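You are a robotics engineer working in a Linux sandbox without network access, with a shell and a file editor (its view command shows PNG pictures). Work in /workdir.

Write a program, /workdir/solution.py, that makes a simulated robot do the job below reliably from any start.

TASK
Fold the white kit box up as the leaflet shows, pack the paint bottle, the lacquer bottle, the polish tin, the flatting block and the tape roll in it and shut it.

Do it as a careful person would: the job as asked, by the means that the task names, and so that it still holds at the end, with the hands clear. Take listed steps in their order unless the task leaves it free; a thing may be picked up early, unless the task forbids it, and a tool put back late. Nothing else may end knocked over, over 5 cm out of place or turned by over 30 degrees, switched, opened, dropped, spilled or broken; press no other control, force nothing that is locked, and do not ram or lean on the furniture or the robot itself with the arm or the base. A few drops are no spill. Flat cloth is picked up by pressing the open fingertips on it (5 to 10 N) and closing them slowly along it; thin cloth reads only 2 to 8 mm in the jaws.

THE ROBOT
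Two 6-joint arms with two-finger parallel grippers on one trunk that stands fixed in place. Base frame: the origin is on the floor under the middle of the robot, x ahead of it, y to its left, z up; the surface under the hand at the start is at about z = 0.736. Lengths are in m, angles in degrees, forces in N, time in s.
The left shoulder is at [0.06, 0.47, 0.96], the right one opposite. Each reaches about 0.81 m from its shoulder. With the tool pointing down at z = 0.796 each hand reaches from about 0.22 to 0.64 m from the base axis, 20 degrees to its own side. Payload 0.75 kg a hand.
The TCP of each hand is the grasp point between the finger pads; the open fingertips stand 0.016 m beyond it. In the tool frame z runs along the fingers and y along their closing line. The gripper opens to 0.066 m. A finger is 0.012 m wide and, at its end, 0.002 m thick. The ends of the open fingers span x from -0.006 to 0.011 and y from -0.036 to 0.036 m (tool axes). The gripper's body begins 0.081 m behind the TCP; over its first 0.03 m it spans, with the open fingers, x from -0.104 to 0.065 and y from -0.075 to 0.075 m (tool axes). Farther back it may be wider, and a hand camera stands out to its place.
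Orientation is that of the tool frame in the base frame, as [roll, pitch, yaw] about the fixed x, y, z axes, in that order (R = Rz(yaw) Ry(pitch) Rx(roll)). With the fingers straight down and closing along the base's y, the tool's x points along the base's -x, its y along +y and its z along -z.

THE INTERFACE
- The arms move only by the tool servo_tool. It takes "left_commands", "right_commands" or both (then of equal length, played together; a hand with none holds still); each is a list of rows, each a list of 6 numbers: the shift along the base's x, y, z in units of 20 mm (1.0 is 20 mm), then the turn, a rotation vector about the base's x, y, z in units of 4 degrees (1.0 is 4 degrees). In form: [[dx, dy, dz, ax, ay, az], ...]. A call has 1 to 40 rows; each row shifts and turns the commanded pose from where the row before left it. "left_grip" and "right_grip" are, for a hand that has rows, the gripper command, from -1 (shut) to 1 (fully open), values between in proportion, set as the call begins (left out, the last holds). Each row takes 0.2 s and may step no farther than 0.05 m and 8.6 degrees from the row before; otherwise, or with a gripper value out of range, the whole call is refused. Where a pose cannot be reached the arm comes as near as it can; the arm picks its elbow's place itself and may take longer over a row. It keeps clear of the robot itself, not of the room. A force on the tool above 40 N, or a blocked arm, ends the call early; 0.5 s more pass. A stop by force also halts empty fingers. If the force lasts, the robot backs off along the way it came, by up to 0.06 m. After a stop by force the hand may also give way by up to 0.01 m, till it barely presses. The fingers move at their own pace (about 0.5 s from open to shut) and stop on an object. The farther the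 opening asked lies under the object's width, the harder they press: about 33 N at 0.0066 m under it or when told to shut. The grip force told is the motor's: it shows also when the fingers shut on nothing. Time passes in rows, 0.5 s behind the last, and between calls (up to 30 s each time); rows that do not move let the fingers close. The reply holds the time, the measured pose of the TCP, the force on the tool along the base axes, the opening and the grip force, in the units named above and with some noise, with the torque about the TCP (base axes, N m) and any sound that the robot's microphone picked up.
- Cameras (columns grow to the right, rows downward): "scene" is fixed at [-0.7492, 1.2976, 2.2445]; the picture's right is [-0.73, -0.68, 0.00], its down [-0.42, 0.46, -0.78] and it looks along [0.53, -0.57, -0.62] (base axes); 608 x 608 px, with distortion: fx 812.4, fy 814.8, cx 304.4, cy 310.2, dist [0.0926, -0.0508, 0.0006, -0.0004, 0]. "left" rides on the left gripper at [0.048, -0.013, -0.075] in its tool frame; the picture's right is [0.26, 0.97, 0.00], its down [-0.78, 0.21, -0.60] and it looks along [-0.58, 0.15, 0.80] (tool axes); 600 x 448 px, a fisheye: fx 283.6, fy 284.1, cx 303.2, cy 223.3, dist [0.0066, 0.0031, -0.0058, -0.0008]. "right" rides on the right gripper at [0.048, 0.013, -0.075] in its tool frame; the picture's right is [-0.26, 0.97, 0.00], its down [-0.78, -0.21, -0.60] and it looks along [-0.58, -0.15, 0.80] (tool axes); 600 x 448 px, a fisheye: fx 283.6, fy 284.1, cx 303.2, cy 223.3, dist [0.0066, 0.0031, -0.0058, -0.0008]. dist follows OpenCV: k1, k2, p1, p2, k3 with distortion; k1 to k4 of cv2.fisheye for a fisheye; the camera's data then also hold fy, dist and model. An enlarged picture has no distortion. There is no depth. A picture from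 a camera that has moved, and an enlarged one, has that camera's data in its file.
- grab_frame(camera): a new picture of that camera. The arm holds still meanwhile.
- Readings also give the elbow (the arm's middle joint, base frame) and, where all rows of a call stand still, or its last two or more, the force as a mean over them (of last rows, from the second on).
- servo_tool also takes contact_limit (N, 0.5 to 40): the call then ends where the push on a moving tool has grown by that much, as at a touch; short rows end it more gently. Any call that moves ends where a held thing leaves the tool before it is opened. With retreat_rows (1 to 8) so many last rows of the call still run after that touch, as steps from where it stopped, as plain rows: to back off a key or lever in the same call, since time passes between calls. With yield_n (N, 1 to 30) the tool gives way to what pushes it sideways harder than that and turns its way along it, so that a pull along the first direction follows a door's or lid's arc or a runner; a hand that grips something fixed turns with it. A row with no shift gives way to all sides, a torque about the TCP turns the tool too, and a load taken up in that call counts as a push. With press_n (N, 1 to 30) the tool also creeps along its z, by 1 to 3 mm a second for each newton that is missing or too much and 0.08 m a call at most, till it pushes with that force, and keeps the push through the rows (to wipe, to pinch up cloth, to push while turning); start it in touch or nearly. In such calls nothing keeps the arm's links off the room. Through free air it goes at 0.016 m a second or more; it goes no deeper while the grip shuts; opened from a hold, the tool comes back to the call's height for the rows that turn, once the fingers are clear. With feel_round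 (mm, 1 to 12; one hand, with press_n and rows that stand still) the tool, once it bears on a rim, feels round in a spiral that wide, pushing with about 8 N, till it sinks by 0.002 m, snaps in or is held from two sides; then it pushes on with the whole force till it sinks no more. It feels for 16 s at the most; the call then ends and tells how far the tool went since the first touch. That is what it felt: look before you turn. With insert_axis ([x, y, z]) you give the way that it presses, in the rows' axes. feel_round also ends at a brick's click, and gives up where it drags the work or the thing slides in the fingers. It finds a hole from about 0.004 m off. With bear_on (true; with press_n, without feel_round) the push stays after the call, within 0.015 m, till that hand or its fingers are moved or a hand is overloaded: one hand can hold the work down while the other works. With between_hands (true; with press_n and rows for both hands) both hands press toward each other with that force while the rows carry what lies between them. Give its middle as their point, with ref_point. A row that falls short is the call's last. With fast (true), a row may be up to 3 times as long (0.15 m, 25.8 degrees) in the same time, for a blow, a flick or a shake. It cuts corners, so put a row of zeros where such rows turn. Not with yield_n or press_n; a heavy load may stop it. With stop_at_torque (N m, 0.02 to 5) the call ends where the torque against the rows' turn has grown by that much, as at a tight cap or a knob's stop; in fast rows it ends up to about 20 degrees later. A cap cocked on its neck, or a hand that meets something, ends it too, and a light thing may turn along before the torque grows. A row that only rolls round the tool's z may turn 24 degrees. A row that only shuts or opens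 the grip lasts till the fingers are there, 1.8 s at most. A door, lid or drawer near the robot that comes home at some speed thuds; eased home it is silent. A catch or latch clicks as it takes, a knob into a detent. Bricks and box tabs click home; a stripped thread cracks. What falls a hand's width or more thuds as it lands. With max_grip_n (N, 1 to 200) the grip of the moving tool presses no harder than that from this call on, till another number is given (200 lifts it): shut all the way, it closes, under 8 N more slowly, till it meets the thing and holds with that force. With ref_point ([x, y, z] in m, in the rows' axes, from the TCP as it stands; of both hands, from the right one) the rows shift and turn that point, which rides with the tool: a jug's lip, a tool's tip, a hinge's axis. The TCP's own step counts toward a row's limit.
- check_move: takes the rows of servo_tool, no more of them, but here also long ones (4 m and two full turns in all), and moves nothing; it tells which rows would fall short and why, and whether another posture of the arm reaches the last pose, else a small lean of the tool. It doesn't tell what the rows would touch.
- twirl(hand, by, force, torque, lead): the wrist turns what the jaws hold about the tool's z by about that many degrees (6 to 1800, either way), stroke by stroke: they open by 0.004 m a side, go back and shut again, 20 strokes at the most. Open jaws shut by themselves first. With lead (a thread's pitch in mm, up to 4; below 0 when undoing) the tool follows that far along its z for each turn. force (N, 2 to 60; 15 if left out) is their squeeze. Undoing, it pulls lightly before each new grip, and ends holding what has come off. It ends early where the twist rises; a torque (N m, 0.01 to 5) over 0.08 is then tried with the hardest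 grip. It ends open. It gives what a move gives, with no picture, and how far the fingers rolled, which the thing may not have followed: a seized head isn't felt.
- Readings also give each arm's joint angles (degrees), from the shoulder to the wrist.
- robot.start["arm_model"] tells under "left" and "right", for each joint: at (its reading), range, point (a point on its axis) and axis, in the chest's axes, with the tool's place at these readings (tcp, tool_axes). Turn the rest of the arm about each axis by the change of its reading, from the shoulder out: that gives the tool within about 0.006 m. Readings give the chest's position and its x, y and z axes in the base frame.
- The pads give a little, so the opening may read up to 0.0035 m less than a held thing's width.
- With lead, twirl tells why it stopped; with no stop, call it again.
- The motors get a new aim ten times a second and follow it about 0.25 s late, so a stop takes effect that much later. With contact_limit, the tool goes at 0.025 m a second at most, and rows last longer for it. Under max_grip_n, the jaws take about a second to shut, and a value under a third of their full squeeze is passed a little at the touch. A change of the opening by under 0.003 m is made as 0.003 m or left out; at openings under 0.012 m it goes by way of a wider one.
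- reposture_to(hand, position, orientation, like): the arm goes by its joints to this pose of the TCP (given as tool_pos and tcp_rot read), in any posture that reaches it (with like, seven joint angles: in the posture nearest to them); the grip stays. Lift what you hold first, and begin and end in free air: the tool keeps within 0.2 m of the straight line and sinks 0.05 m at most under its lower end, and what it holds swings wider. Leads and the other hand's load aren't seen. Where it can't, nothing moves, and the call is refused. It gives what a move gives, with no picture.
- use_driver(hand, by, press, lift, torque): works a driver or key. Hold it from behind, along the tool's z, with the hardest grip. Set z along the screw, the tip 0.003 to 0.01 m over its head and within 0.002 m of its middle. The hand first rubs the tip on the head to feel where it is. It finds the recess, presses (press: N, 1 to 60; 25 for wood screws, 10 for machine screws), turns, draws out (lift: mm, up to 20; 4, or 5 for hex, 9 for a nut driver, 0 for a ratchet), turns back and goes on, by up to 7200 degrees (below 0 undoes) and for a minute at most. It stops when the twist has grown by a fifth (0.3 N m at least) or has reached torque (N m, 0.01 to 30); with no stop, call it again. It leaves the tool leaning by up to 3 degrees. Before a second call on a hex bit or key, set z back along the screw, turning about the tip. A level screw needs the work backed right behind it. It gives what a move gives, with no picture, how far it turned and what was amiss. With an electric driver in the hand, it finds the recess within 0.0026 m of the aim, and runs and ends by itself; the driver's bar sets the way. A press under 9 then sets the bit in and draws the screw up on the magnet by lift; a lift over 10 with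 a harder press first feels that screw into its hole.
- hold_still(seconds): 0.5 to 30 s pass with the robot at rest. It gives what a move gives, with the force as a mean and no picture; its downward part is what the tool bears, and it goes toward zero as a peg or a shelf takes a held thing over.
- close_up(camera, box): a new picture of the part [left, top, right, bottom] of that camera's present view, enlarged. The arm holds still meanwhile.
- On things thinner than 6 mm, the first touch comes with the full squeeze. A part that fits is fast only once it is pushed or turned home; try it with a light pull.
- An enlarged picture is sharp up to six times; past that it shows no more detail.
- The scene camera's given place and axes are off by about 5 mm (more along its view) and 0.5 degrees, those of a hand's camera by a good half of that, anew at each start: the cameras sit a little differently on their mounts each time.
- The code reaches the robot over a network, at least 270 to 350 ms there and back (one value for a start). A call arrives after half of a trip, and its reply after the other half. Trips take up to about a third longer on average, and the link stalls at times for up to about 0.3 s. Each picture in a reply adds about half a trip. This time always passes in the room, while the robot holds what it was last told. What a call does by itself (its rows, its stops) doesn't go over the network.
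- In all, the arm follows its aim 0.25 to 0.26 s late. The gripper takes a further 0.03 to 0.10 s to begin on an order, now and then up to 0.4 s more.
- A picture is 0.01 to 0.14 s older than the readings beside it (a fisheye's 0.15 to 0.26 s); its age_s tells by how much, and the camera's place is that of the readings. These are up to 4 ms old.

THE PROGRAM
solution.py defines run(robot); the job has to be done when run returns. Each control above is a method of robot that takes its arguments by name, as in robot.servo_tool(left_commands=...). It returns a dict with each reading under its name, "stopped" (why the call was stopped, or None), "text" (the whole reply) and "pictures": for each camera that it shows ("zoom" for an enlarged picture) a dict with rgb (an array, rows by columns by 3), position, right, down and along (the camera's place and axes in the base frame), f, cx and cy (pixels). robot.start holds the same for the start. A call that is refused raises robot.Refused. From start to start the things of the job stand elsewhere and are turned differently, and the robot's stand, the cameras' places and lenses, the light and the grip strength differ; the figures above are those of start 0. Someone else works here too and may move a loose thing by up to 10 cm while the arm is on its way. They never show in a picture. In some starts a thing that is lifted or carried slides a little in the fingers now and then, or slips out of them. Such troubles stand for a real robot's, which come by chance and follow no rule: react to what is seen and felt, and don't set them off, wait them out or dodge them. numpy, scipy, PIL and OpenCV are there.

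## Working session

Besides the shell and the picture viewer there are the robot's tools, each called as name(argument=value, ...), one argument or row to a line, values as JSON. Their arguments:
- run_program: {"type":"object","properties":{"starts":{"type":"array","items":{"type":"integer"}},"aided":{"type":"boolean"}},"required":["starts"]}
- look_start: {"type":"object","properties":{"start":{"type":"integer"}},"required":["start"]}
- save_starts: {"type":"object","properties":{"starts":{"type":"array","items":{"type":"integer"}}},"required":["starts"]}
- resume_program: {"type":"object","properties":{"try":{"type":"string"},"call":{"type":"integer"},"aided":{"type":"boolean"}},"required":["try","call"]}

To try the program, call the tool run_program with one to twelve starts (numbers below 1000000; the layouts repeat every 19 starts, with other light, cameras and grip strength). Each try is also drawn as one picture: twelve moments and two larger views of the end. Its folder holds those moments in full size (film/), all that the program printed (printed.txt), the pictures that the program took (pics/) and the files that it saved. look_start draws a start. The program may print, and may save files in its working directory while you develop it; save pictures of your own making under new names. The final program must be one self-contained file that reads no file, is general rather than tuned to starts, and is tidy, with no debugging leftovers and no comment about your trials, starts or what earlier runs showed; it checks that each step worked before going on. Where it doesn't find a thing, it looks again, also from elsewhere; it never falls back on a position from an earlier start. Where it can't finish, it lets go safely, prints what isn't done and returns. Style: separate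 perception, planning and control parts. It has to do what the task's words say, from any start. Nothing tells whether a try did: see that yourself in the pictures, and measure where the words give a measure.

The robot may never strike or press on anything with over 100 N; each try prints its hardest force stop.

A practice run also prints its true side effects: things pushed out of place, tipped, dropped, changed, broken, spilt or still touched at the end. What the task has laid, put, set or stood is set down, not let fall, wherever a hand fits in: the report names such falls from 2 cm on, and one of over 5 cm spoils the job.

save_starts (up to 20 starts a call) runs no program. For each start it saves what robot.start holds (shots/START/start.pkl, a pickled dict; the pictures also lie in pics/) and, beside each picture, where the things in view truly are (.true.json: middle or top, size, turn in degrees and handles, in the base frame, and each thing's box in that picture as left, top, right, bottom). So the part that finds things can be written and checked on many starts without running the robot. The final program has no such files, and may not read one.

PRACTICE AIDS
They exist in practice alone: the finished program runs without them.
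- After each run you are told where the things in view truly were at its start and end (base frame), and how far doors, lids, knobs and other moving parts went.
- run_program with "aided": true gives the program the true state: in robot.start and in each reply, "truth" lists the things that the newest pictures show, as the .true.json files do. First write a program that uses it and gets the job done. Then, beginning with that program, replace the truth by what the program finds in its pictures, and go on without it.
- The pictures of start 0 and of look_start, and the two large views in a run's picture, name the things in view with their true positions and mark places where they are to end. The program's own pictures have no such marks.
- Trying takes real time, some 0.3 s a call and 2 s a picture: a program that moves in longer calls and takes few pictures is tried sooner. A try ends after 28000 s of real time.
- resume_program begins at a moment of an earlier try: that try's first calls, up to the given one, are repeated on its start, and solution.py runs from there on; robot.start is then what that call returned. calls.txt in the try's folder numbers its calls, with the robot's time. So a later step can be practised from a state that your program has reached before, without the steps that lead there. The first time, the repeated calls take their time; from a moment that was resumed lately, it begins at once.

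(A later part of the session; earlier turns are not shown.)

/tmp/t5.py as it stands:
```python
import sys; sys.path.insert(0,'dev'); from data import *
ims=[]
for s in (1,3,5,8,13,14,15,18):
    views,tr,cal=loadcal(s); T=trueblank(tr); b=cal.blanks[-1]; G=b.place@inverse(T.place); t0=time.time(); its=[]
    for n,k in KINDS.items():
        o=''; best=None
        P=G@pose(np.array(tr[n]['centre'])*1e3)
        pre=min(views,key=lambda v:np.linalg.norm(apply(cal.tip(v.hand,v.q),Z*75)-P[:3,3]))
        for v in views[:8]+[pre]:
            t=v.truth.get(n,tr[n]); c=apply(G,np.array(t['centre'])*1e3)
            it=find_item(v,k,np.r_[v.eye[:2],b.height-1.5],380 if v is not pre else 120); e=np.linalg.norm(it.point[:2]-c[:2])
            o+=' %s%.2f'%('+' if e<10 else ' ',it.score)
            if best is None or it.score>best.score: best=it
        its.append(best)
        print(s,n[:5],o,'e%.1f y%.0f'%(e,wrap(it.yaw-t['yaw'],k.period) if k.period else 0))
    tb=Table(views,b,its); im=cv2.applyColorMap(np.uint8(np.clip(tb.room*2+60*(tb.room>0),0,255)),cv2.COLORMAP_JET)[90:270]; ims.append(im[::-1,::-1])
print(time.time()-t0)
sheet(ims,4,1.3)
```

View /tmp/m.png

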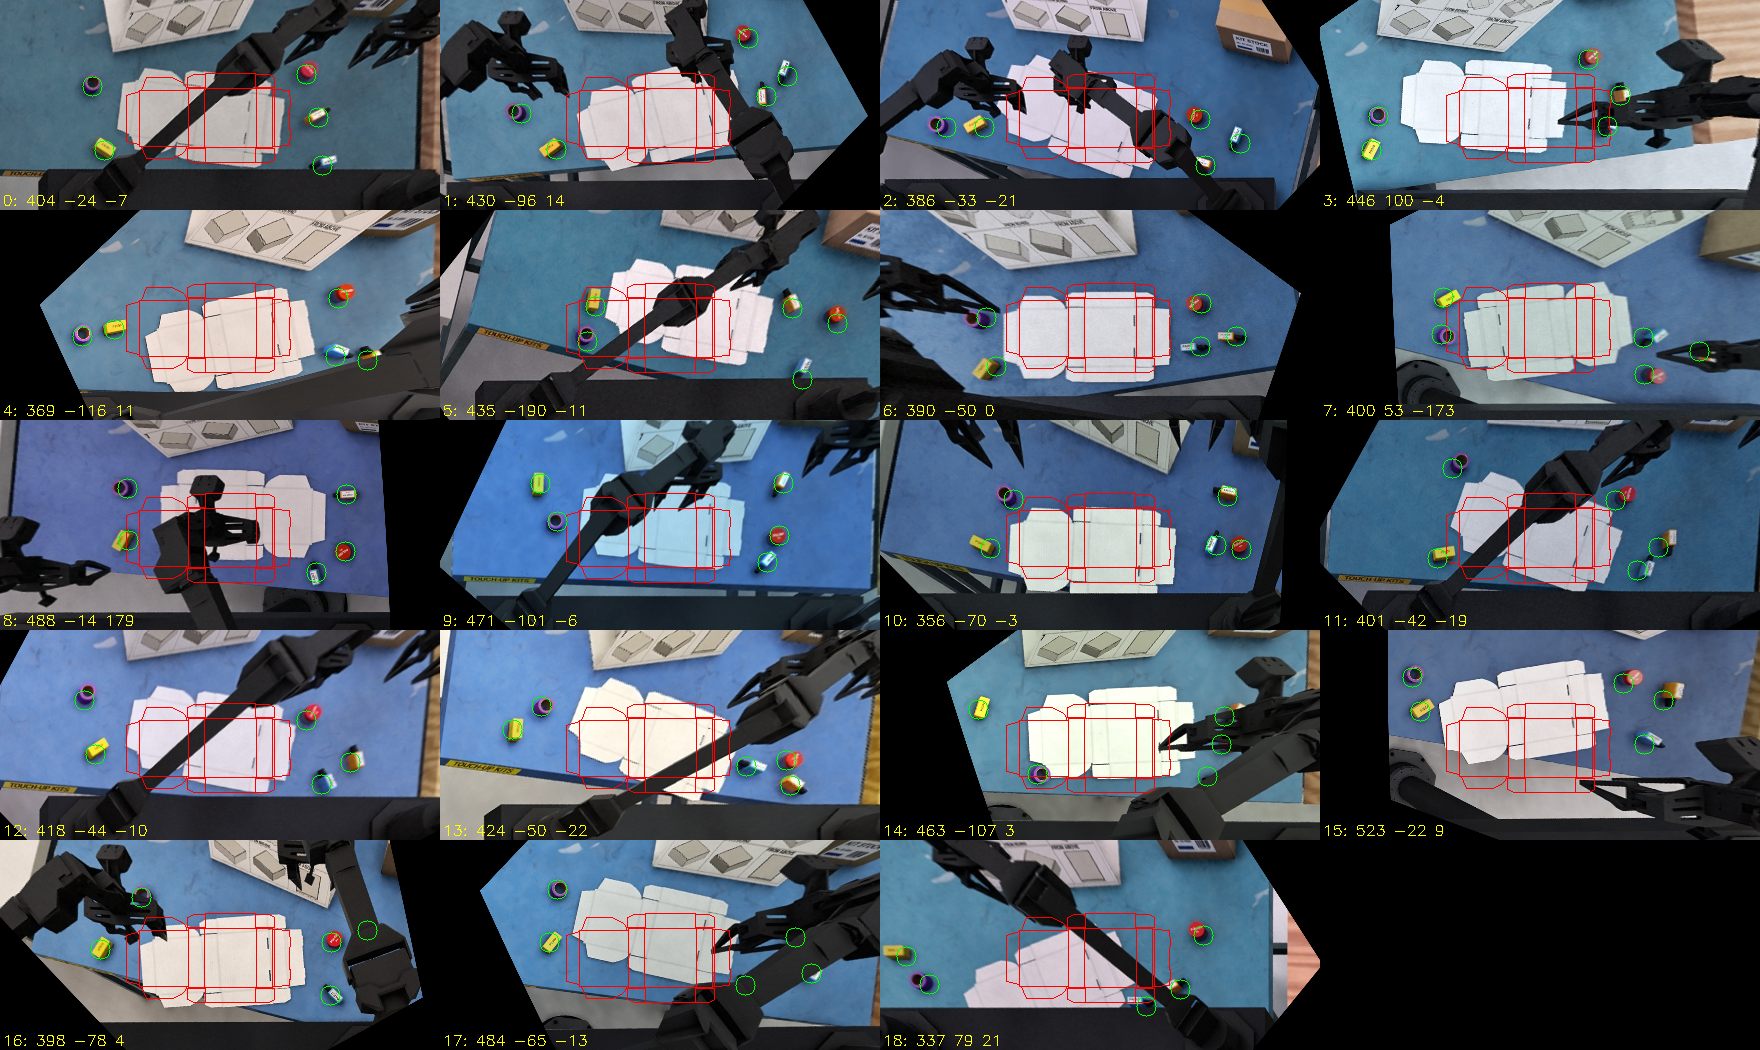

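```bash
cd /workdir; cp /tmp/t5.py dev/t_items.py; for f in e11 e15 e20 e19 e21 e22; do echo "#### $f"; cat exp/$f.py; done; for r in 034 036 038 040; do echo "#### run $r"; awk '/^RESUME=\(/{p=1} p' runs/${r}_start6/solution.py; done
```

```text
#### e11
def main(e):
    W=e.W; A=e.m.arms
    e.zoom([0,-20,0],170)
    RL=aim([0.2,-0.6,-1],Y); RR=aim([0,0.6,-1],-Y)
    e.hold(R,[0,-125,0],RR,8); e.hold(L,[-40,-5,0],RL,8)
    e.B=pose((416,-52,741.8))
    e.go('drag',{L:(W([-40,-5,3],RL),-Z*8),R:(W([0,-125,3],RR),-Z*8)},speed=40); e.setbox()
    e.go('press',{L:(A[L].tip,-Z*20),R:W([0,-150,30],RR)})
    park(e,R,120)
    lift(e,R,'right side',[96.5,-20,0],X,51,Y*0.6,roll=2); e.folds['side+']=83
    park(e,R,100); park(e,R,-120); e.setbox(); e.hold(L,[35,-5,0],aim([0.15,-0.7,-1],Y-X),z=55)
    lift(e,R,'left side',[-96.5,-20,0],-X,51,Y*0.2); e.folds['side-']=83
    park(e,R,-100); e.setbox(); e.hold(L,[0,68,0],aim([0.1,-0.65,-1],Y),z=55)
    for s in (-1,1): ear(e,R,s,-1)
    park(e,R); park(e,L); e.setbox(); e.hold(R,[0,-68,0],aim([0.05,0.65,-1],-Y))
    for s in (-1,1): ear(e,L,s,1)
    park(e,L); park(e,R); e.setbox(); e.hold(L,[0,64,0],aim([0.1,-0.6,-1],Y))
    e.zoom([0,-110,0],130)
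    front(e); roll(e)
#### e15
RESUME=(40,133)
def main(e):
    A=e.m.arms; W=e.W
    e.folds.update({'side+':90,'side-':90})
    e.go('off',{L:W([-55,-41,85],aim([0.25,-0.5,-1],Y))}); park(e,L); e.over(L,W([100,300,90],aim([0,-0.3,-1],-Y)),100)
    e.zoom([0,-80,20],120)
    e.go('shut',None,{R:0},rest=5); e.setbox()
    T=inverse(e.B)@A[R].tip; e.B=pose((390,-120,741.8))
    e.go('drag',{R:e.B@T},speed=50); e.go('open',None,{R:40},rest=3)
    e.go('up',{R:e.above(R,80)}); e.setbox()
    RR=aim([0.15,0.7,-1],-Y)
    e.hold(R,[-20,203,0],RR,z=80); e.zoom([0,200,0],170)
    lift(e,L,'right lid wing',[92,260,0],X,42.5,-Y*0.2,over=165,shift=0,hold=8,w=50,under=-Y); e.folds['wing+']=90
    e.over(L,W([50,350,90],aim([0,-0.3,-1],-Y)),90); e.over(L,W([-100,350,90],aim([0,-0.3,-1],-Y)),90); e.setbox()
    e.hold(R,[45,203,0],RR,z=30)
    lift(e,L,'left lid wing',[-92,260,0],-X,42.5,-Y*0.2,over=165,shift=0,hold=8,w=50,under=-Y); e.folds['wing-']=90
    e.over(L,W([-80,350,90],aim([0,-0.3,-1],-Y)),90); e.setbox()
    e.hold(R,[0,190,0],RR,z=30)
    lift(e,L,'lid flap',[10,300.4,0],Y,41.6,X*0.1,over=165,shift=-45,hold=12,w=50); e.folds['flap']=90
    e.zoom([0,200,0],170)
#### e20
RESUME=(45,202)
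def main(e):
    A=e.m.arms; W=e.W; e.setbox()
    e.folds.update({'side+':90,'side-':90})
    def on(name,b,l,p,f=100): return apply(panel_poses(np.eye(4),{'back':b,'lid':l,'flap':f})[name],p)
    G=lambda b,l,f,T=0: (W(on('flap',b,l,[0,322,0],f),turn(X,b+l+f-90)@aim([0.05,0,-1],-X)),np.array([0,cos(b+l),sin(b+l)])*T)
    e.go('lift',{L:[G(*a) for a in ((8,3,90),(25,8,75,4),(50,12,60,6))]},speed=80); e.d.hold_still(seconds=10)
    e.go('lower',{L:[G(35,0,80),G(18,0,104)]},speed=80)
    e.go('open',None,{L:24},rest=4); e.go('back',{L:A[L].goal@pose(-Z*45)}); e.zoom([0,100,50],200)
    b=14 if DRY else e.now('back wall'); e.folds.update(back=b)
    RL=lambda lean: aim([0.05,-lean,-1],-X)
    T=lambda b,l,lean,r=150,w=5,d=3: W(on('lid',b,l,[0,137.4+r,-d]),RL(lean),(0,-w/2,0))
    RR=aim([0.1,1.2,-1],-Y)
    S=lambda v,z: W([0,v,z],RR,(-5,0,0))
    e.go('away',{L:W([0,340,125],RL(0.6))},{L:5})
    e.go('up',{R:pose([0,-40,90])@A[R].goal}); e.over(R,S(-125,50),90,60); e.setbox()
    e.go('stop',{R:[S(-100,38),S(-90,38)]},speed=50); A[R].loaded=True
    e.go('behind',{L:[W([0,340,20],RL(1.1)),W([0,280,10],RL(1.1))]})
    for v,z in ((235,50),(180,85),(130,90),(115,75)): e.go('in',{L:W([0,v,z],RL(1.6))},speed=60)
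    e.zoom([0,100,50],200)
    e.folds.update(back=80,lid=35); e.go('open',{L:T(80,35,1.2,35,50)},{L:50},speed=60); e.setbox()
    for b,l,lean in ((90,45,1.2),(90,70,0.8),(90,80,0.7),(90,88,0.6)): e.folds.update(back=b,lid=l-20); e.go('p%d'%(b+l),{L:T(b,l,lean,37,50)},speed=60)
    e.zoom([0,0,30],150)
    for b,l,lean in ((90,94,0.6),(90,100,0.5),(90,108,0.5)): e.go('p%d'%(b+l),{L:T(b,l,lean,39,50)},speed=40)
    e.zoom([0,0,30],150); e.d.hold_still(seconds=12)
    e.go('up',{L:pose(Y*60)@e.above(L,150)},speed=40); e.zoom([0,0,30],150)
#### e19
RESUME=(47,216)
def main(e):
    A=e.m.arms; W=e.W; e.setbox()
    e.folds.update({'side+':90,'side-':90,'flap':51})
    def on(name,b,l,p,f=100): return apply(panel_poses(np.eye(4),{'back':b,'lid':l,'flap':f})[name],p)
    RL=lambda lean: aim([0.05,-lean,-1],-X)
    T=lambda b,l,lean,r=150,w=5,d=3: W(on('lid',b,l,[0,137.4+r,-d]),RL(lean),(0,-w/2,0))
    RR=aim([0.1,1.2,-1],-Y)
    S=lambda v,z: W([0,v,z],RR,(-5,0,0))
    e.go('away',{L:W([0,320,130],RL(1.5))})
    e.over(R,S(-110,50),90,60)
    e.go('stop',{R:[S(-100,32),S(-89,32)]},speed=50); A[R].loaded=True
    e.go('behind',{L:[W([0,320,60],RL(1.5)),T(35,0,1.5,120,5,8)]})
    for b,l,r in ((55,15,120),(60,30,70),(62,30,40)): e.folds.update(back=b,lid=l); e.go('p%d'%(b+l),{L:T(b,l,1.2,r)},speed=60)
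    e.folds.update(back=80,lid=35); e.go('open',{L:T(80,35,1.2,35,50)},{L:50},speed=60); e.setbox()
    for b,l,lean in ((90,45,1.2),(90,60,1.0),(90,70,0.8),(90,80,0.7),(90,88,0.6)): e.folds.update(back=b,lid=l-20); e.go('p%d'%(b+l),{L:T(b,l,lean,37,50)},speed=60)
    e.zoom([0,0,30],150)
    for b,l,lean in ((90,94,0.6),(90,100,0.5)): e.go('p%d'%(b+l),{L:T(b,l,lean,39,50)},speed=40); e.zoom([0,0,30],150)
#### e21
RESUME=(49,228)
def main(e):
    A=e.m.arms; W=e.W; e.setbox()
    e.folds.update({'side+':90,'side-':90,'lid':60})
    def on(name,b,l,p,f=100): return apply(panel_poses(np.eye(4),{'back':b,'lid':l,'flap':f})[name],p)
    S=lambda v,z: W([0,v,z],aim([0.1,1.2,-1],-Y),(-5,0,0))
    K=lambda l,t,n=0,a=144: W(on('lid',90.3,l,[0,137.4+a,-1.5-n]),turn(X,t+l-90)@aim([0.05,0,-1],-X),(0,16,0))
    e.go('out',{R:[S(-135,40),S(-145,125),K(61,66,10,195)]},{R:32}); e.setbox()
    for l,t,n,a in ((61,66,6,165),(61,66,3,140),(68,66,0,140),(73,66,0,140),(78,62,0,140)): e.go('k%d'%l,{R:K(l,t,n,a),L:A[L].goal},speed=50); e.setbox()
    e.zoom([0,0,30],150)
    for l,t in ((81,40),(85,20),(92,15)): e.go('k%d'%l,{R:K(l,t)},speed=50)
    e.go('top',{R:(K(92,15),-Z*5)},speed=50); e.zoom([0,0,30],150)
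    e.go('off',{L:pose([0,30,100])@A[L].goal},speed=40); e.d.hold_still(seconds=8); e.zoom([0,0,30],150)
    e.go('off',{R:K(92,15,100)},speed=40); e.d.hold_still(seconds=20); e.go('off',{R:S(-220,160)}); e.zoom([0,0,30],150)
#### e22
RESUME=(54,246)
def main(e):
    A=e.m.arms; W=e.W; e.setbox()
    RR=aim([0.1,0.3,-1],-Y)
    e.over(R,W([0,-45,70],RR),130,0); A[R].loaded=True
    for f in (0,5,12): e.go('top',{R:(W([0,-45,52],RR),-Z*f)},speed=30,rest=3)
    e.go('off',{R:W([0,-60,150],RR)}); e.d.hold_still(seconds=30); e.go('off',{R:W([0,-220,160],RR)}); e.zoom([0,0,30],150)
#### run 034
RESUME=(33,102)
def main(e):
    h=R; A=e.m.arms[h]; W=e.W
    def chainp(f,g,d=37): return np.array([0,-86.5-51.2*cos(f)-6.8*cos(f+g/2)-d*cos(f+g)-2*sin(f+g),51.2*sin(f)+6.8*sin(f+g/2)+d*sin(f+g)-2*cos(f+g)])
    B=lambda p,lean,w=0: W(p,aim([0,lean,-1],-X),(0,w/2+1,0))
    e.go('open',{h:B(chainp(55,55),0.55,52)},{h:52},speed=60)
    for f in (75,85): e.go('f%d'%f,{h:B(chainp(f,f),0.58,52)},speed=60)
    e.zoom([0,-80,20],120)
    def AB(a,b,tag):
        a=np.array([0,*a],float); b=np.array([0,*b],float); d=b-a
        e.go(tag,{h:W((a+b)/2,aim([0,d[2],-d[1]],-X))},{h:np.linalg.norm(d)},speed=40,rest=2)
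    AB((-90,30),(-47,55),'g90'); e.zoom([0,-80,20],120)
    AB((-89,28),(-45,40),'g110')
    AB((-89,24),(-50,28),'g130'); e.zoom([0,-80,20],120)
    AB((-89,19),(-60,19),'g150'); e.zoom([0,-80,20],120)
    AB((-89,17),(-71,17),'g170'); e.zoom([0,-80,20],120)
    AB((-88,16),(-78,16),'g180')
    AB((-84,16),(-82,16),'shut'); e.zoom([0,-80,20],120)
    e.go('open',None,{h:30},rest=4); e.go('up',{h:e.above(h,90)}); e.zoom([0,-80,20],120); e.grab(L)
#### run 036
RESUME=(34,114)
def main(e):
    h=R; A=e.m.arms[h]; W=e.W
    e.folds.update({'front':90,'rim':90,'inner':90})
    e.go('ease',{h:W([6,-80,26],aim([0,0,-1],-X))})
    for w in (14,10): e.go('w',None,{h:w},rest=4)
    e.go('w',None,{h:18},rest=4)
    e.go('slide',{h:W([50,-80,20],aim([0,0,-1],-X))},speed=40)
    for w in (14,10,6): e.go('w',None,{h:w},rest=4)
    e.zoom([0,-80,20],120); e.grab(R); e.setbox()
    RL=aim([0.25,-0.5,-1],Y)
    e.over(L,W([-55,-81,65],RL),75); e.m.arms[L].loaded=True
    for f in (0,5,10,15,20): e.go('press',{L:(W([-55,-81,53],RL),-Z*f)},rest=3,speed=30)
    e.zoom([0,-80,20],120); e.grab(R)
    e.go('w',None,{h:11},rest=4)
    e.go('w',None,{h:0},rest=4)
    e.go('off',{L:W([-55,-71,85],RL)})
    e.go('open',None,{h:30},rest=4); e.go('up',{h:e.above(h,90)}); e.zoom([0,-80,20],120); e.grab(R)
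#### run 038
RESUME=(33,102)
def main(e):
    h=R; A=e.m.arms[h]; W=e.W; U=45
    def chainp(f,g,d=37): return np.array([U,-86.5-51.2*cos(f)-6.8*cos(f+g/2)-d*cos(f+g)-2*sin(f+g),51.2*sin(f)+6.8*sin(f+g/2)+d*sin(f+g)-2*cos(f+g)])
    B=lambda p,lean,w=0: W(p,aim([0,lean,-1],-X),(0,w/2+1,0))
    e.go('back',{h:[B([0,-195,50],0.55),B([U,-195,20],0.55),B(chainp(15,15),.55),B(chainp(30,30),.55),B(chainp(45,45),.55)]})
    e.go('open',{h:B(chainp(55,55),0.55,52)},{h:52},speed=60)
    for f in (75,85): e.go('f%d'%f,{h:B(chainp(f,f),0.58,52)},speed=60)
    e.folds.update({'front':90,'rim':90,'inner':90})
    def AB(a,b,tag,f=4,w=None,**k):
        a=np.array([U,*a],float); b=np.array([U,*b],float); d=b-a
        e.go(tag,{h:(W((a+b)/2,aim([0,d[2],-d[1]],-X)),-Z*f)},{h:np.linalg.norm(d) if w is None else w},speed=40,**k)
    AB((-90,30),(-47,55),'g90')
    AB((-89,28),(-45,40),'g110')
    AB((-89,24),(-50,28),'g130')
    AB((-89,19),(-60,19),'g150'); e.zoom([0,-80,20],120)
    AB((-88,17),(-78,17),'shut',w=0,rest=8,max_grip_n=12)
    e.zoom([0,-80,20],120); e.grab(R); e.setbox()
    RL=aim([0.25,-0.5,-1],Y)
    e.over(L,W([-55,-81,65],RL),75); e.m.arms[L].loaded=True
    for f in (0,5,10,15,20): e.go('press',{L:(W([-55,-81,53],RL),-Z*f)},rest=3,speed=30)
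    e.zoom([0,-80,20],120); e.grab(R)
    e.go('w',None,{h:0},rest=4,max_grip_n=200)
    e.go('off',{L:W([-55,-41,85],RL)})
    e.go('open',None,{h:30},rest=4); e.go('up',{h:e.above(h,90)}); e.zoom([0,-80,20],120); e.grab(R)
#### run 040
RESUME=(38,123)
def main(e):
    h=R; A=e.m.arms[h]; W=e.W
    e.zoom([0,-80,20],120)
    for w in (22,22,34,34,46):
        e.go('open',None,{h:w},rest=5)
        e.go('shut',None,{h:0},rest=6)
    e.zoom([0,-80,20],120)
    e.d.hold_still(seconds=15); e.go('w',None,{h:0},rest=2)
    RL=aim([0.25,-0.5,-1],Y)
    for f in (24,27): e.go('press',{L:(W([-55,-81,53],RL),-Z*f)},rest=3,speed=30)
    e.zoom([0,-80,20],120); e.grab(R)
```

```bash
cd /workdir && cat dev/dry.py dev/solid.py
```

```text
"""kinematic dry run of solution.py: reach and collision check; pictures at each zoom -> /tmp/d.png"""
import sys,os,pickle,json,numpy as np
sys.path.insert(0,'/workdir/dev')
from solid import *
S=6
class Fake:
    class Refused(Exception): pass
    def __init__(s):
        s.start=pickle.load(open(f'/workdir/shots/{S}/start.pkl','rb'))
        s.start['truth']=json.load(open(f'/workdir/shots/{S}/pics/000_scene.true.json'))['things']
        s.r=dict(s.start); s.r['text']=''; s.r['stopped']=None
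    def __getattr__(s,n): return lambda **k: s.r
os.makedirs('/tmp/dry',exist_ok=True); os.chdir('/tmp/dry')
g={}; exec(open('/workdir/solution.py').read(),g)
def move(self,ways=None,grips=None,**k):
    ways={h:[p[0] if isinstance(p,tuple) else p for p in (w if isinstance(w,list) else [w])] for h,w in (ways or {}).items()}
    for h,w in (grips or {}).items(): self.arms[h].width=w
    bad={}; e=getattr(self,'e',None)
    def note(k,v):
        bad[k]=min(bad.get(k,1e9),round(float(v)))
    for i in range(max(map(len,ways.values()),default=0)):
        n=int(max(np.linalg.norm(gap(self.arms[h].goal,w[i])[0]) for h,w in ways.items() if i<len(w))/25)+1
        for t in np.arange(1,n+1)/n:
            T={h:blend(a.goal,ways[h][i],t) if i<len(ways.get(h,[])) else a.goal for h,a in self.arms.items()}
            so={h:arm_solids(h,T[h],self.arms[h].width) for h in HANDS}
            for h in ways:
                d=np.degrees(joints_for(h,T[h]))
                if d[1]>66: note(h[0]+' -q2',-d[1])
                if d[2]<15: note(h[0]+' q3',d[2])
                if d[4]<18: note(h[0]+' q5',d[4])
                if d[4]>120: note(h[0]+' -q5',-d[4])
                if abs(d[5])>168: note(h[0]+' -q6',-abs(d[5]))
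                for a,p in so[h].items():
                    if a in('upper',): continue
                    v=dist(p,boxp((-200,170),(-700,700),(700,830)))
                    if v<15: note(h[0]+' '+a+'/slab',v)
                    if a[0]!='f' or a=='fore':
                        if p[:,2].min()<755: note(h[0]+' '+a+'/table',p[:,2].min()-740)
                        for b,q in (box_solids(e.B,e.folds).items() if e else ()):
                            v=dist(p,q)
                            if v<10: note(h[0]+' '+a+'/'+b,v)
            for a,p in so['left'].items():
                for b,q in so['right'].items():
                    v=dist(p,q)
                    if v<18: note('l %s/r %s'%(a,b),v)
        for h in ways:
            a=self.arms[h]; a.goal=T[h]; a.q=a.solve(T[h]); a.reading=forward(h,a.q); a.force=np.degrees(a.q)[[1,3,4,5]]
    if bad: print('!!',getattr(self,'tag',''),bad)
pics=[]
def shot(e,p):
    so=[(q,(235,235,235)) for q in box_solids(e.B,e.folds).values()]
    for h,c in (('left',(60,150,60)),('right',(60,60,180))): so+=[(q,c) for q in arm_solids(h,e.m.arms[h].goal,e.m.arms[h].width).values()]
    pics.append(render(so,apply(e.B,p)+Z*40,[-1,0.15,-0.45],0.8,360))
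g['Mover'].move=move; g['DRY']=shot if 'p' in sys.argv else (lambda e,p:0)
g['run'](Fake())
if 'v' in sys.argv: print('\n'.join(l.split('|')[0] for l in open('log.txt').read().split('\n')))
if pics:
    pics+=[pics[0]*0]*(-len(pics)%4); cv2.imwrite('/tmp/d.png',np.vstack([np.hstack(pics[i:i+4]) for i in range(0,len(pics),4)]))
"""convex model of gripper+arm, distance checks and a simple renderer (dev only)"""
import sys; sys.path.insert(0,'/workdir/dev')
from core import *
from scipy.spatial import ConvexHull
def boxp(x,y,z): return np.array([[a,b,c] for a in x for b in y for c in z],float)
def finger(s,w):
    p=np.vstack([boxp((-5.5,5.5),(0,2.3),(0,)),boxp((-26,22),(4,27),(-66,)),boxp((-26,22),(6,33),(-97,))])
    p[:,1]=s*(p[:,1]+w/2); return p
def gripper(h,w):
    cy=-13 if h=='left' else 13
    return {'f+':finger(1,w),'f-':finger(-1,w),
     'rail':np.vstack([boxp((-24,18),(-75,75),(-90,-112)),boxp((-36,30),(-20,20),(-90,-112))]),
     'body':boxp((-40,15),(-22,22),(-110,-160)),
     'mount':np.vstack([boxp((-102,),(-24,24),(-100,)),boxp((-118,),(-24,24),(-124,)),boxp((-62,),(-24,24),(-120,)),boxp((-75,-40),(-24,24),(-152,))]),
     'cam':boxp((36,62),(cy-12,cy+12),(-86,-112)),
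     'wrist':boxp((-28,24),(-26,26),(-160,-240))}
def rod(a,b,r):
    d=unit(b-a); e=unit(np.cross(d,Z+0.01)); f=np.cross(d,e)
    return np.array([p+r*(np.cos(t)*e+np.sin(t)*f) for p in (a,b) for t in np.arange(6)*np.pi/3])
def arm_solids(h,T,w):
    d={k:apply(T,p) for k,p in gripper(h,w).items()}
    _,pts,_=chain(h,joints_for(h,T)); d['fore']=rod(pts[2],pts[3],32); d['upper']=rod(pts[1],pts[2],30)
    return d
def box_solids(B,folds):
    P=panel_poses(B,folds)
    return {n:apply(P[n],np.vstack([np.c_[PANELS[n][3],np.full(len(PANELS[n][3]),z)] for z in (-1.5,1.5)])) for n in PANELS}
def dist(a,b,it=60):
    """Gilbert's distance between convex hulls (0 if overlapping)"""
    x=a.mean(0)-b.mean(0); best=-1e9
    for _ in range(it):
        n=np.linalg.norm(x)
        if n<0.05: return 0.
        s=a[np.argmin(a@x)]-b[np.argmax(b@x)]; best=max(best,s@x/n)
        if n-best<0.3 or best>40: break
        d=s-x; x=x+d*np.clip(-x@d/(d@d),0,1)
    return max(best,0) if best>40 else n
def faces(p):
    H=ConvexHull(p); out={}
    for s,e in zip(H.simplices,H.equations): out.setdefault(tuple(np.round(e,3)),[]).append(s)
    return out
def render(solids,centre,d,scale=1.2,size=400):
    """orthographic z-buffer picture; solids = [(points, colour)]"""
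    d=unit(d); r=unit(np.cross(d,Z)) if abs(d[2])<0.99 else -Y; dn=np.cross(d,r); M=np.stack([r,dn,d],1)
    img=np.full((size,size,3),(150,110,70),np.uint8); zb=np.full((size,size),1e9,np.float32); ids=np.zeros((size,size),np.int32); k=0
    yy,xx=np.mgrid[:size,:size]
    for p,col in solids:
        q=(p-centre)@M*scale; q[:,:2]+=size/2
        for e,tris in faces(q).items():
            if e[2]>-1e-2: continue
            m=np.zeros((size,size),np.uint8); k+=1
            for t in tris: cv2.fillConvexPoly(m,np.round(q[t,:2]*16).astype(np.int32),1,shift=4)
            zs=q[np.ravel(tris),2]
            z=np.clip(-(e[0]*xx+e[1]*yy+e[3])/e[2],zs.min(),zs.max()); m=(m>0)&(z<zb)
            zb[m]=z[m]; ids[m]=k; img[m]=np.clip(np.array(col)*(0.65+0.35*abs(np.dot(e[:3],unit([0.3,0.6,0.7])))),0,255)
    return img
if __name__=='__main__':
    import pickle
    from spy import CAL6
    log=pickle.load(open('/workdir/runs/027_start6/log.pkl','rb')); out=[]
    for l in log:
        if l['call']=='close_up':
            v=View(l['pics']['zoom']); a=Arm('right',l['last']); o=np.radians(CAL6['right'][0]); T=forward('right',a.q+o)
            im=(v.rgb[...,::-1]/255)**0.5*255; im=im.astype(np.uint8).copy(); print(np.degrees(a.q))
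            for p in gripper('right',a.width).values():
                cv2.polylines(im,[cv2.convexHull(v.project(apply(T,p)).astype(np.int32))],True,(0,0,255),1)
            out.append(im)
    cv2.imwrite('/tmp/m.png',np.hstack(out[:2]))
    print([j['range'] for j in log[0]['reply']['arm_model']['right']['joints']] if 'joints' in log[0]['reply']['arm_model']['right'] else log[0]['reply']['arm_model']['right'])
```

```bash
cd /workdir && for r in 033 044 045; do echo "#### run $r"; awk '/^RESUME=\(/{p=1} p' runs/${r}_start6/solution.py; done; grep -v '^   #' runs/045_start6/log.txt | cut -c1-200 | head -12; grep -v '^   #' runs/050_start6/log.txt | cut -c1-190 | head -18
```

```text
#### run 033
RESUME=(32,47)
def main(e):
    W=e.W; A=e.m.arms
    e.zoom([0,-60,0],150)
    for s in (-1,1): ear(e,R,s,-1)
    park(e,R); park(e,L); e.setbox(); e.hold(R,[0,-68,0],aim([0.05,0.65,-1],-Y))
    for s in (-1,1): ear(e,L,s,1)
    park(e,L); park(e,R); e.setbox(); e.hold(L,[0,64,0],aim([0.1,-0.6,-1],Y))
    e.zoom([0,-110,0],130)
    front(e); roll(e)
#### run 044
RESUME=(42,199)
def main(e):
    A=e.m.arms; W=e.W; e.setbox()
    e.folds.update({'side+':90,'side-':90})
    def on(name,b,l,p,f=100): return apply(panel_poses(np.eye(4),{'back':b,'lid':l,'flap':f})[name],p)
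    G=lambda b,l,f,T=0: (W(on('flap',b,l,[0,322,0],f),turn(X,b+l+f-90)@aim([0.05,0,-1],-X)),np.array([0,cos(b+l),sin(b+l)])*T)
    RR=aim([0.1,0.6,-1],-Y)
    e.hold(R,[0,10,0],RR,20)
    e.go('lift',{L:[G(*a) for a in ((8,5,80),(20,15,60,4),(40,22,35,6))]},speed=80)
    e.go('lift',{L:[G(*a) for a in ((60,27,15,7),)]},speed=80)
    e.folds.update(back=80,lid=30,flap=0)
    e.go('lift',{L:[G(*a) for a in ((80,30,0,7),)]},speed=80); e.d.hold_still(seconds=6); e.zoom([0,100,100],200)
    e.folds.update(back=25,lid=0,flap=100)
    e.go('lower',{L:[G(45,10,45),G(25,0,95),G(20,0,103)]},speed=80)
    e.go('open',None,{L:30},rest=4); e.go('back',{L:A[L].goal@pose(-Z*35)}); e.zoom([0,100,100],200)
    RL=lambda lean: aim([0.05,-lean,-1],-X)
    T=lambda b,l,lean,r=150,w=0,d=3: W(on('lid',b,l,[0,137.4+r,-d]),RL(lean),(0,-w/2,0))
    K=lambda b,l,o=0: W(on('lid',b,l,[0,302,-1.5])+Y*o,RL(1.1),(0,-14,-30))
    e.over(L,K(20,0,45),150,0); A[L].loaded=True
    e.setbox(); e.hold(R,[0,-84,50],aim([0.1,0.8,-1],-Y),15)
    for b,l in ((20,0),(40,10),(55,20)): e.go('p%d'%(b+l),{L:K(b,l)},speed=80)
    e.zoom([0,100,50],200)
    for b,l,r in ((62,30,120),(65,30,70),(68,30,40)): e.go('p%d'%(b+l),{L:T(b,l,1.2,r)},speed=60)
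    e.go('open',{L:T(80,35,1.2,35,50)},{L:50},speed=60)
    for b,l,lean in ((90,45,1.2),(90,60,1.0),(90,70,0.8)): e.go('p%d'%(b+l),{L:T(b,l,lean,35,50)},speed=60)
    e.zoom([0,0,30],150)
    for b,l,lean in ((90,80,0.7),(90,92,0.6),(90,100,0.6)): e.go('p%d'%(b+l),{L:(T(b,l,lean,39,50),-Z*4)},speed=40)
    e.zoom([0,0,30],150); e.d.hold_still(seconds=12)
    e.go('up',{L:pose(Y*60)@e.above(L,150)},speed=40); e.zoom([0,0,30],150)
#### run 045
RESUME=(42,199)
def main(e):
    A=e.m.arms; W=e.W; e.setbox()
    e.folds.update({'side+':90,'side-':90})
    def on(name,b,l,p,f=100): return apply(panel_poses(np.eye(4),{'back':b,'lid':l,'flap':f})[name],p)
    G=lambda b,l,f,T=0: (W(on('flap',b,l,[0,322,0],f),turn(X,b+l+f-90)@aim([0.05,0,-1],-X)),np.array([0,cos(b+l),sin(b+l)])*T)
    RR=aim([0.1,0.5,-1],-Y)
    e.hold(R,[0,20,0],RR,16)
    e.go('lift',{L:[G(*a) for a in ((8,5,80),(20,15,60,4),(40,22,35,6))]},speed=80)
    e.go('lift',{L:[G(*a) for a in ((60,27,15,7),)]},speed=80)
    e.folds.update(back=80,lid=10,flap=0)
    e.go('lift',{L:[G(*a) for a in ((70,25,0,7),)]},speed=80); e.d.hold_still(seconds=6); e.zoom([0,100,100],200)
    e.folds.update(back=25,lid=0,flap=100)
    e.go('lower',{L:[G(45,10,45),G(25,0,95),G(20,0,103)]},speed=80)
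    e.go('open',None,{L:30},rest=4); e.go('back',{L:A[L].goal@pose(-Z*35)}); e.zoom([0,100,100],200)
    RL=lambda lean: aim([0.05,-lean,-1],-X)
    T=lambda b,l,lean,r=150,w=0,d=3: W(on('lid',b,l,[0,137.4+r,-d]),RL(lean),(0,-w/2,0))
    K=lambda b,l,o=0: W(on('lid',b,l,[0,302,-1.5])+Y*o,RL(1.1),(0,-14,-30))
    e.over(L,K(20,0,45),150,0); A[L].loaded=True
    e.setbox(); e.hold(R,[0,-84,50],aim([0.1,0.8,-1],-Y),15)
    for b,l in ((20,0),(40,10),(55,20)): e.go('p%d'%(b+l),{L:K(b,l)},speed=80)
    e.zoom([0,100,50],200)
    for b,l,r in ((62,30,120),(65,30,70),(68,30,40)): e.go('p%d'%(b+l),{L:T(b,l,1.2,r)},speed=60)
    e.go('open',{L:T(80,35,1.2,35,50)},{L:50},speed=60)
    for b,l,lean in ((90,45,1.2),(90,60,1.0),(90,70,0.8)): e.go('p%d'%(b+l),{L:T(b,l,lean,35,50)},speed=60)
    e.zoom([0,0,30],150)
    for b,l,lean in ((90,80,0.7),(90,92,0.6),(90,100,0.6)): e.go('p%d'%(b+l),{L:(T(b,l,lean,39,50),-Z*4)},speed=40)
    e.zoom([0,0,30],150); e.d.hold_still(seconds=12)
    e.go('up',{L:pose(Y*60)@e.above(L,150)},speed=40); e.zoom([0,0,30],150)
201 over r [-1 19 6] e[-1 -1 -2] F[ -9 -10 6] w0 | fw=89.5 iw=99.9 lbe=87.3 ls=88.8 lid=0.9 lf=93.7 rbe=88.2 rs=88.8 wt=79.1 box [401, -31, 742] 0 0
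202 press r [ 0 20 5] e[0 0 2] F[-1 0 22] w0 | fw=89.5 iw=99.9 lbe=87.3 ls=88.8 lid=0.9 lf=93.6 rbe=88.2 rs=88.8 wt=79.1 box [401, -31, 742] 0 0
203 lift l [ 3 200 199] e[3 0 1] F[-14 10 -7] w2 | bw=49.3 fw=89.5 iw=99.9 lbe=87.3 ls=88.8 lid=10.1 lf=37.8 rbe=88.2 rs=88.8 wt=79.1 box [402, -31, 742] 0 0
204 lift l [ 1 115 231] e[ 1 -1 3] F[-16 19 -14] w2 | bw=75.3 fw=89.5 iw=99.9 lbe=88.4 ls=88.8 lid=7.8 lf=18.7 rbe=88.4 rs=88.8 wt=79.1 box [402, -31, 742] 0 0
205 lift l [ 1 86 234] e[ 1 -2 2] F[-3 6 2] w2 | bw=81.0 fw=89.5 iw=99.9 lbe=88.9 ls=88.8 lid=11.3 lf=2.8 rbe=88.9 rs=88.8 wt=79.1 box [402, -31, 742] 0 0
208 lower l [ 2 275 93] e[ 2 -1 2] F[ 5 -5 3] w2 | bw=21.4 fw=89.5 iw=99.9 lbe=87.6 ls=88.8 lid=-0.9 lf=101.2 rbe=88.6 rs=88.8 box [402, -31, 742] 0 0
209 open l [ 1 277 92] e[1 1 1] F[ 2 -1 4] w30 | bw=22.3 fw=89.5 iw=99.9 lbe=87.6 ls=88.8 lid=-0.9 lf=78.8 rbe=88.6 rs=88.8 box [402, -31, 742] 0 0
210 back l [ 0 259 121] e[2 2 1] F[ 1 2 -6] w30 | bw=31.2 fw=89.5 iw=99.9 lbe=87.6 ls=88.8 lid=-0.9 lf=75.1 rbe=88.6 rs=88.8 box [402, -31, 742] 0 0
213 over l [ 0 326 40] e[-1 4 -1] F[-10 5 6] w3 | bw=5.1 fw=89.5 iw=100.0 lbe=87.4 ls=88.8 lf=65.7 rbe=88.5 rs=88.8 wt=79.1 box [397, -22, 742] -1 0
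215 over r [ -1 -84 59] e[-1 0 1] F[1 1 5] w0 | bw=6.8 fw=89.5 iw=100.0 llw=100.4 ls=88.8 lid=-3.7 lf=43.3 rlw=97.9 rs=88.8 wt=79.1 box [400, -36, 742] -1 0
216 press r [ -1 -85 52] e[-1 -1 -1] F[ 9 5 19] w0 | bw=6.8 fw=89.7 iw=98.4 llw=100.4 ls=88.8 lid=-3.5 lf=42.8 rlw=97.9 rs=88.8 wt=80.7 box [400, -36, 742] -1 0
217 p20 STOP l [ 0 277 41] e[0 0 0] F[-1 1 0] w0 | bw=2.2 fw=89.6 iw=97.7 llw=100.4 ls=88.8 lid=-3.0 lf=104.4 rlw=97.9 rs=88.8 wt=81.4 box [400, -36, 742] -1 0
203 lift l [ 2 185 201] e[ 2 1 -1] F[-13 17 -10] w2 | bw=52.2 fw=89.5 iw=99.9 lbe=87.3 ls=88.8 lid=8.9 lf=59.7 rbe=88.2 rs=88.8 wt=79.1 box [402, -31, 742] 0 0
205 lower l [ 1 277 87] e[ 1 -2 2] F[ 4 -3 3] w2 | bw=19.4 fw=89.5 iw=99.9 lbe=87.3 ls=88.8 lid=-0.6 lf=102.6 rbe=88.2 rs=88.8 wt=79.1 box [402, -31, 742] 0 0
206 open l [ 1 278 85] e[ 1 -1 1] F[ 2 -1 4] w24 | bw=19.3 fw=89.5 iw=99.9 lbe=87.3 ls=88.8 lid=-0.7 lf=99.8 rbe=88.2 rs=88.8 wt=79.1 box [402, -31, 742] 0 0
207 back l [ -2 255 126] e[1 0 3] F[ 0 0 -6] w24 | bw=19.3 fw=89.5 iw=99.9 lbe=87.3 ls=88.8 lid=-0.7 lf=99.8 rbe=88.2 rs=88.8 wt=79.1 box [402, -31, 742] 0 0
209 away l [ 1 341 125] e[1 1 0] F[ 0 -1 3] w6 | bw=19.3 fw=89.5 iw=99.9 lbe=87.3 ls=88.8 lf=99.8 rbe=88.2 rs=88.8 wt=79.1 box [401, -31, 742] 0 0
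210 up r [ 1 -19 94] e[1 2 1] F[10 12 -6] w0 | bw=19.4 fw=89.5 iw=99.9 lbe=87.3 ls=88.8 lf=99.8 rbe=88.1 rs=88.8 wt=79.1 box [397, -38, 742] 0 0
212 over r [ 2 -129 46] e[ 1 -1 0] F[-6 -2 5] w60 | bw=19.7 fw=89.5 iw=99.9 llw=100.4 ls=88.8 lid=-1.3 lf=99.8 rlw=97.9 rs=88.8 wt=79.1 box [397, -38, 742] 0 0
213 stop r [ -1 -93 34] e[-1 0 0] F[-8 -7 5] w60 | bw=19.3 fw=89.5 iw=99.9 llw=100.4 ls=88.8 lid=-1.3 lf=99.8 rlw=97.9 rs=88.8 wt=79.1 box [397, -38, 742] 0 0
214 behind l [ 0 279 11] e[ 0 -1 1] F[-8 3 6] w6 | bw=19.3 fw=89.5 iw=99.9 llw=100.4 ls=88.8 lid=-1.3 lf=99.8 rlw=97.9 rs=88.8 wt=79.1 box [397, -38, 742] 0 0
215 in l [ 0 235 52] e[0 0 2] F[-1 1 -8] w6 | bw=29.3 fw=89.6 iw=99.9 llw=100.4 ls=88.8 lid=1.3 lf=99.8 rlw=97.9 rs=88.8 wt=79.1 box [397, -38, 742] 0 0
216 in l [ 0 181 85] e[0 1 0] F[ 0 3 -8] w6 | bw=39.5 fw=89.6 iw=100.0 llw=100.4 ls=88.8 lid=4.1 lf=99.8 rlw=97.9 wt=79.1 box [397, -36, 747] 0 4
217 in l [ 1 131 90] e[1 1 0] F[-8 8 4] w5 | bw=63.0 fw=89.6 iw=100.0 llw=100.4 lid=6.6 lf=99.8 rbe=88.1 rlw=97.9 wt=79.0 box [398, -38, 742] 0 0
218 in l [ 1 116 75] e[1 1 0] F[-8 8 5] w6 | bw=68.7 fw=89.6 iw=100.0 lbe=87.9 llw=100.4 lid=6.4 rbe=88.1 rlw=97.8 wt=79.0 box [397, -38, 742] 0 0
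220 open l [ 2 101 63] e[ 2 2 -1] F[-9 10 4] w50 | bw=87.4 fw=89.6 iw=100.0 lbe=89.4 llw=100.3 lid=4.9 rbe=89.4 rlw=97.8 wt=79.0 box [398, -35, 750] 1 6
221 p135 l [ 5 82 60] e[5 3 0] F[-5 10 5] w49 | bw=90.6 fw=90.5 iw=100.1 lbe=90.8 llw=100.3 lid=24.2 rbe=90.9 rlw=97.8 wt=79.0 box [401, -42, 742] -1 0
222 p160 l [ 5 73 54] e[5 0 3] F[-8 11 7] w50 | bw=90.5 fw=90.5 iw=100.1 lbe=90.8 lid=52.8 lf=99.6 rbe=90.9 rlw=97.8 wt=79.0 box [401, -42, 742] -1 0
223 p170 l [ 5 71 50] e[5 0 4] F[-8 9 6] w50 | bw=90.5 fw=90.5 iw=100.1 lbe=90.8 lid=63.6 lf=99.6 rbe=90.9 rlw=97.8 wt=79.0 box [401, -42, 742] -1 0
224 p178 l [ 5 70 48] e[ 5 -2 6] F[-8 8 5] w50 | bw=90.5 fw=89.6 iw=100.1 lbe=90.7 lid=72.7 lf=99.6 rbe=90.8 rlw=97.8 wt=78.9 box [402, -41, 742] 0 0
```

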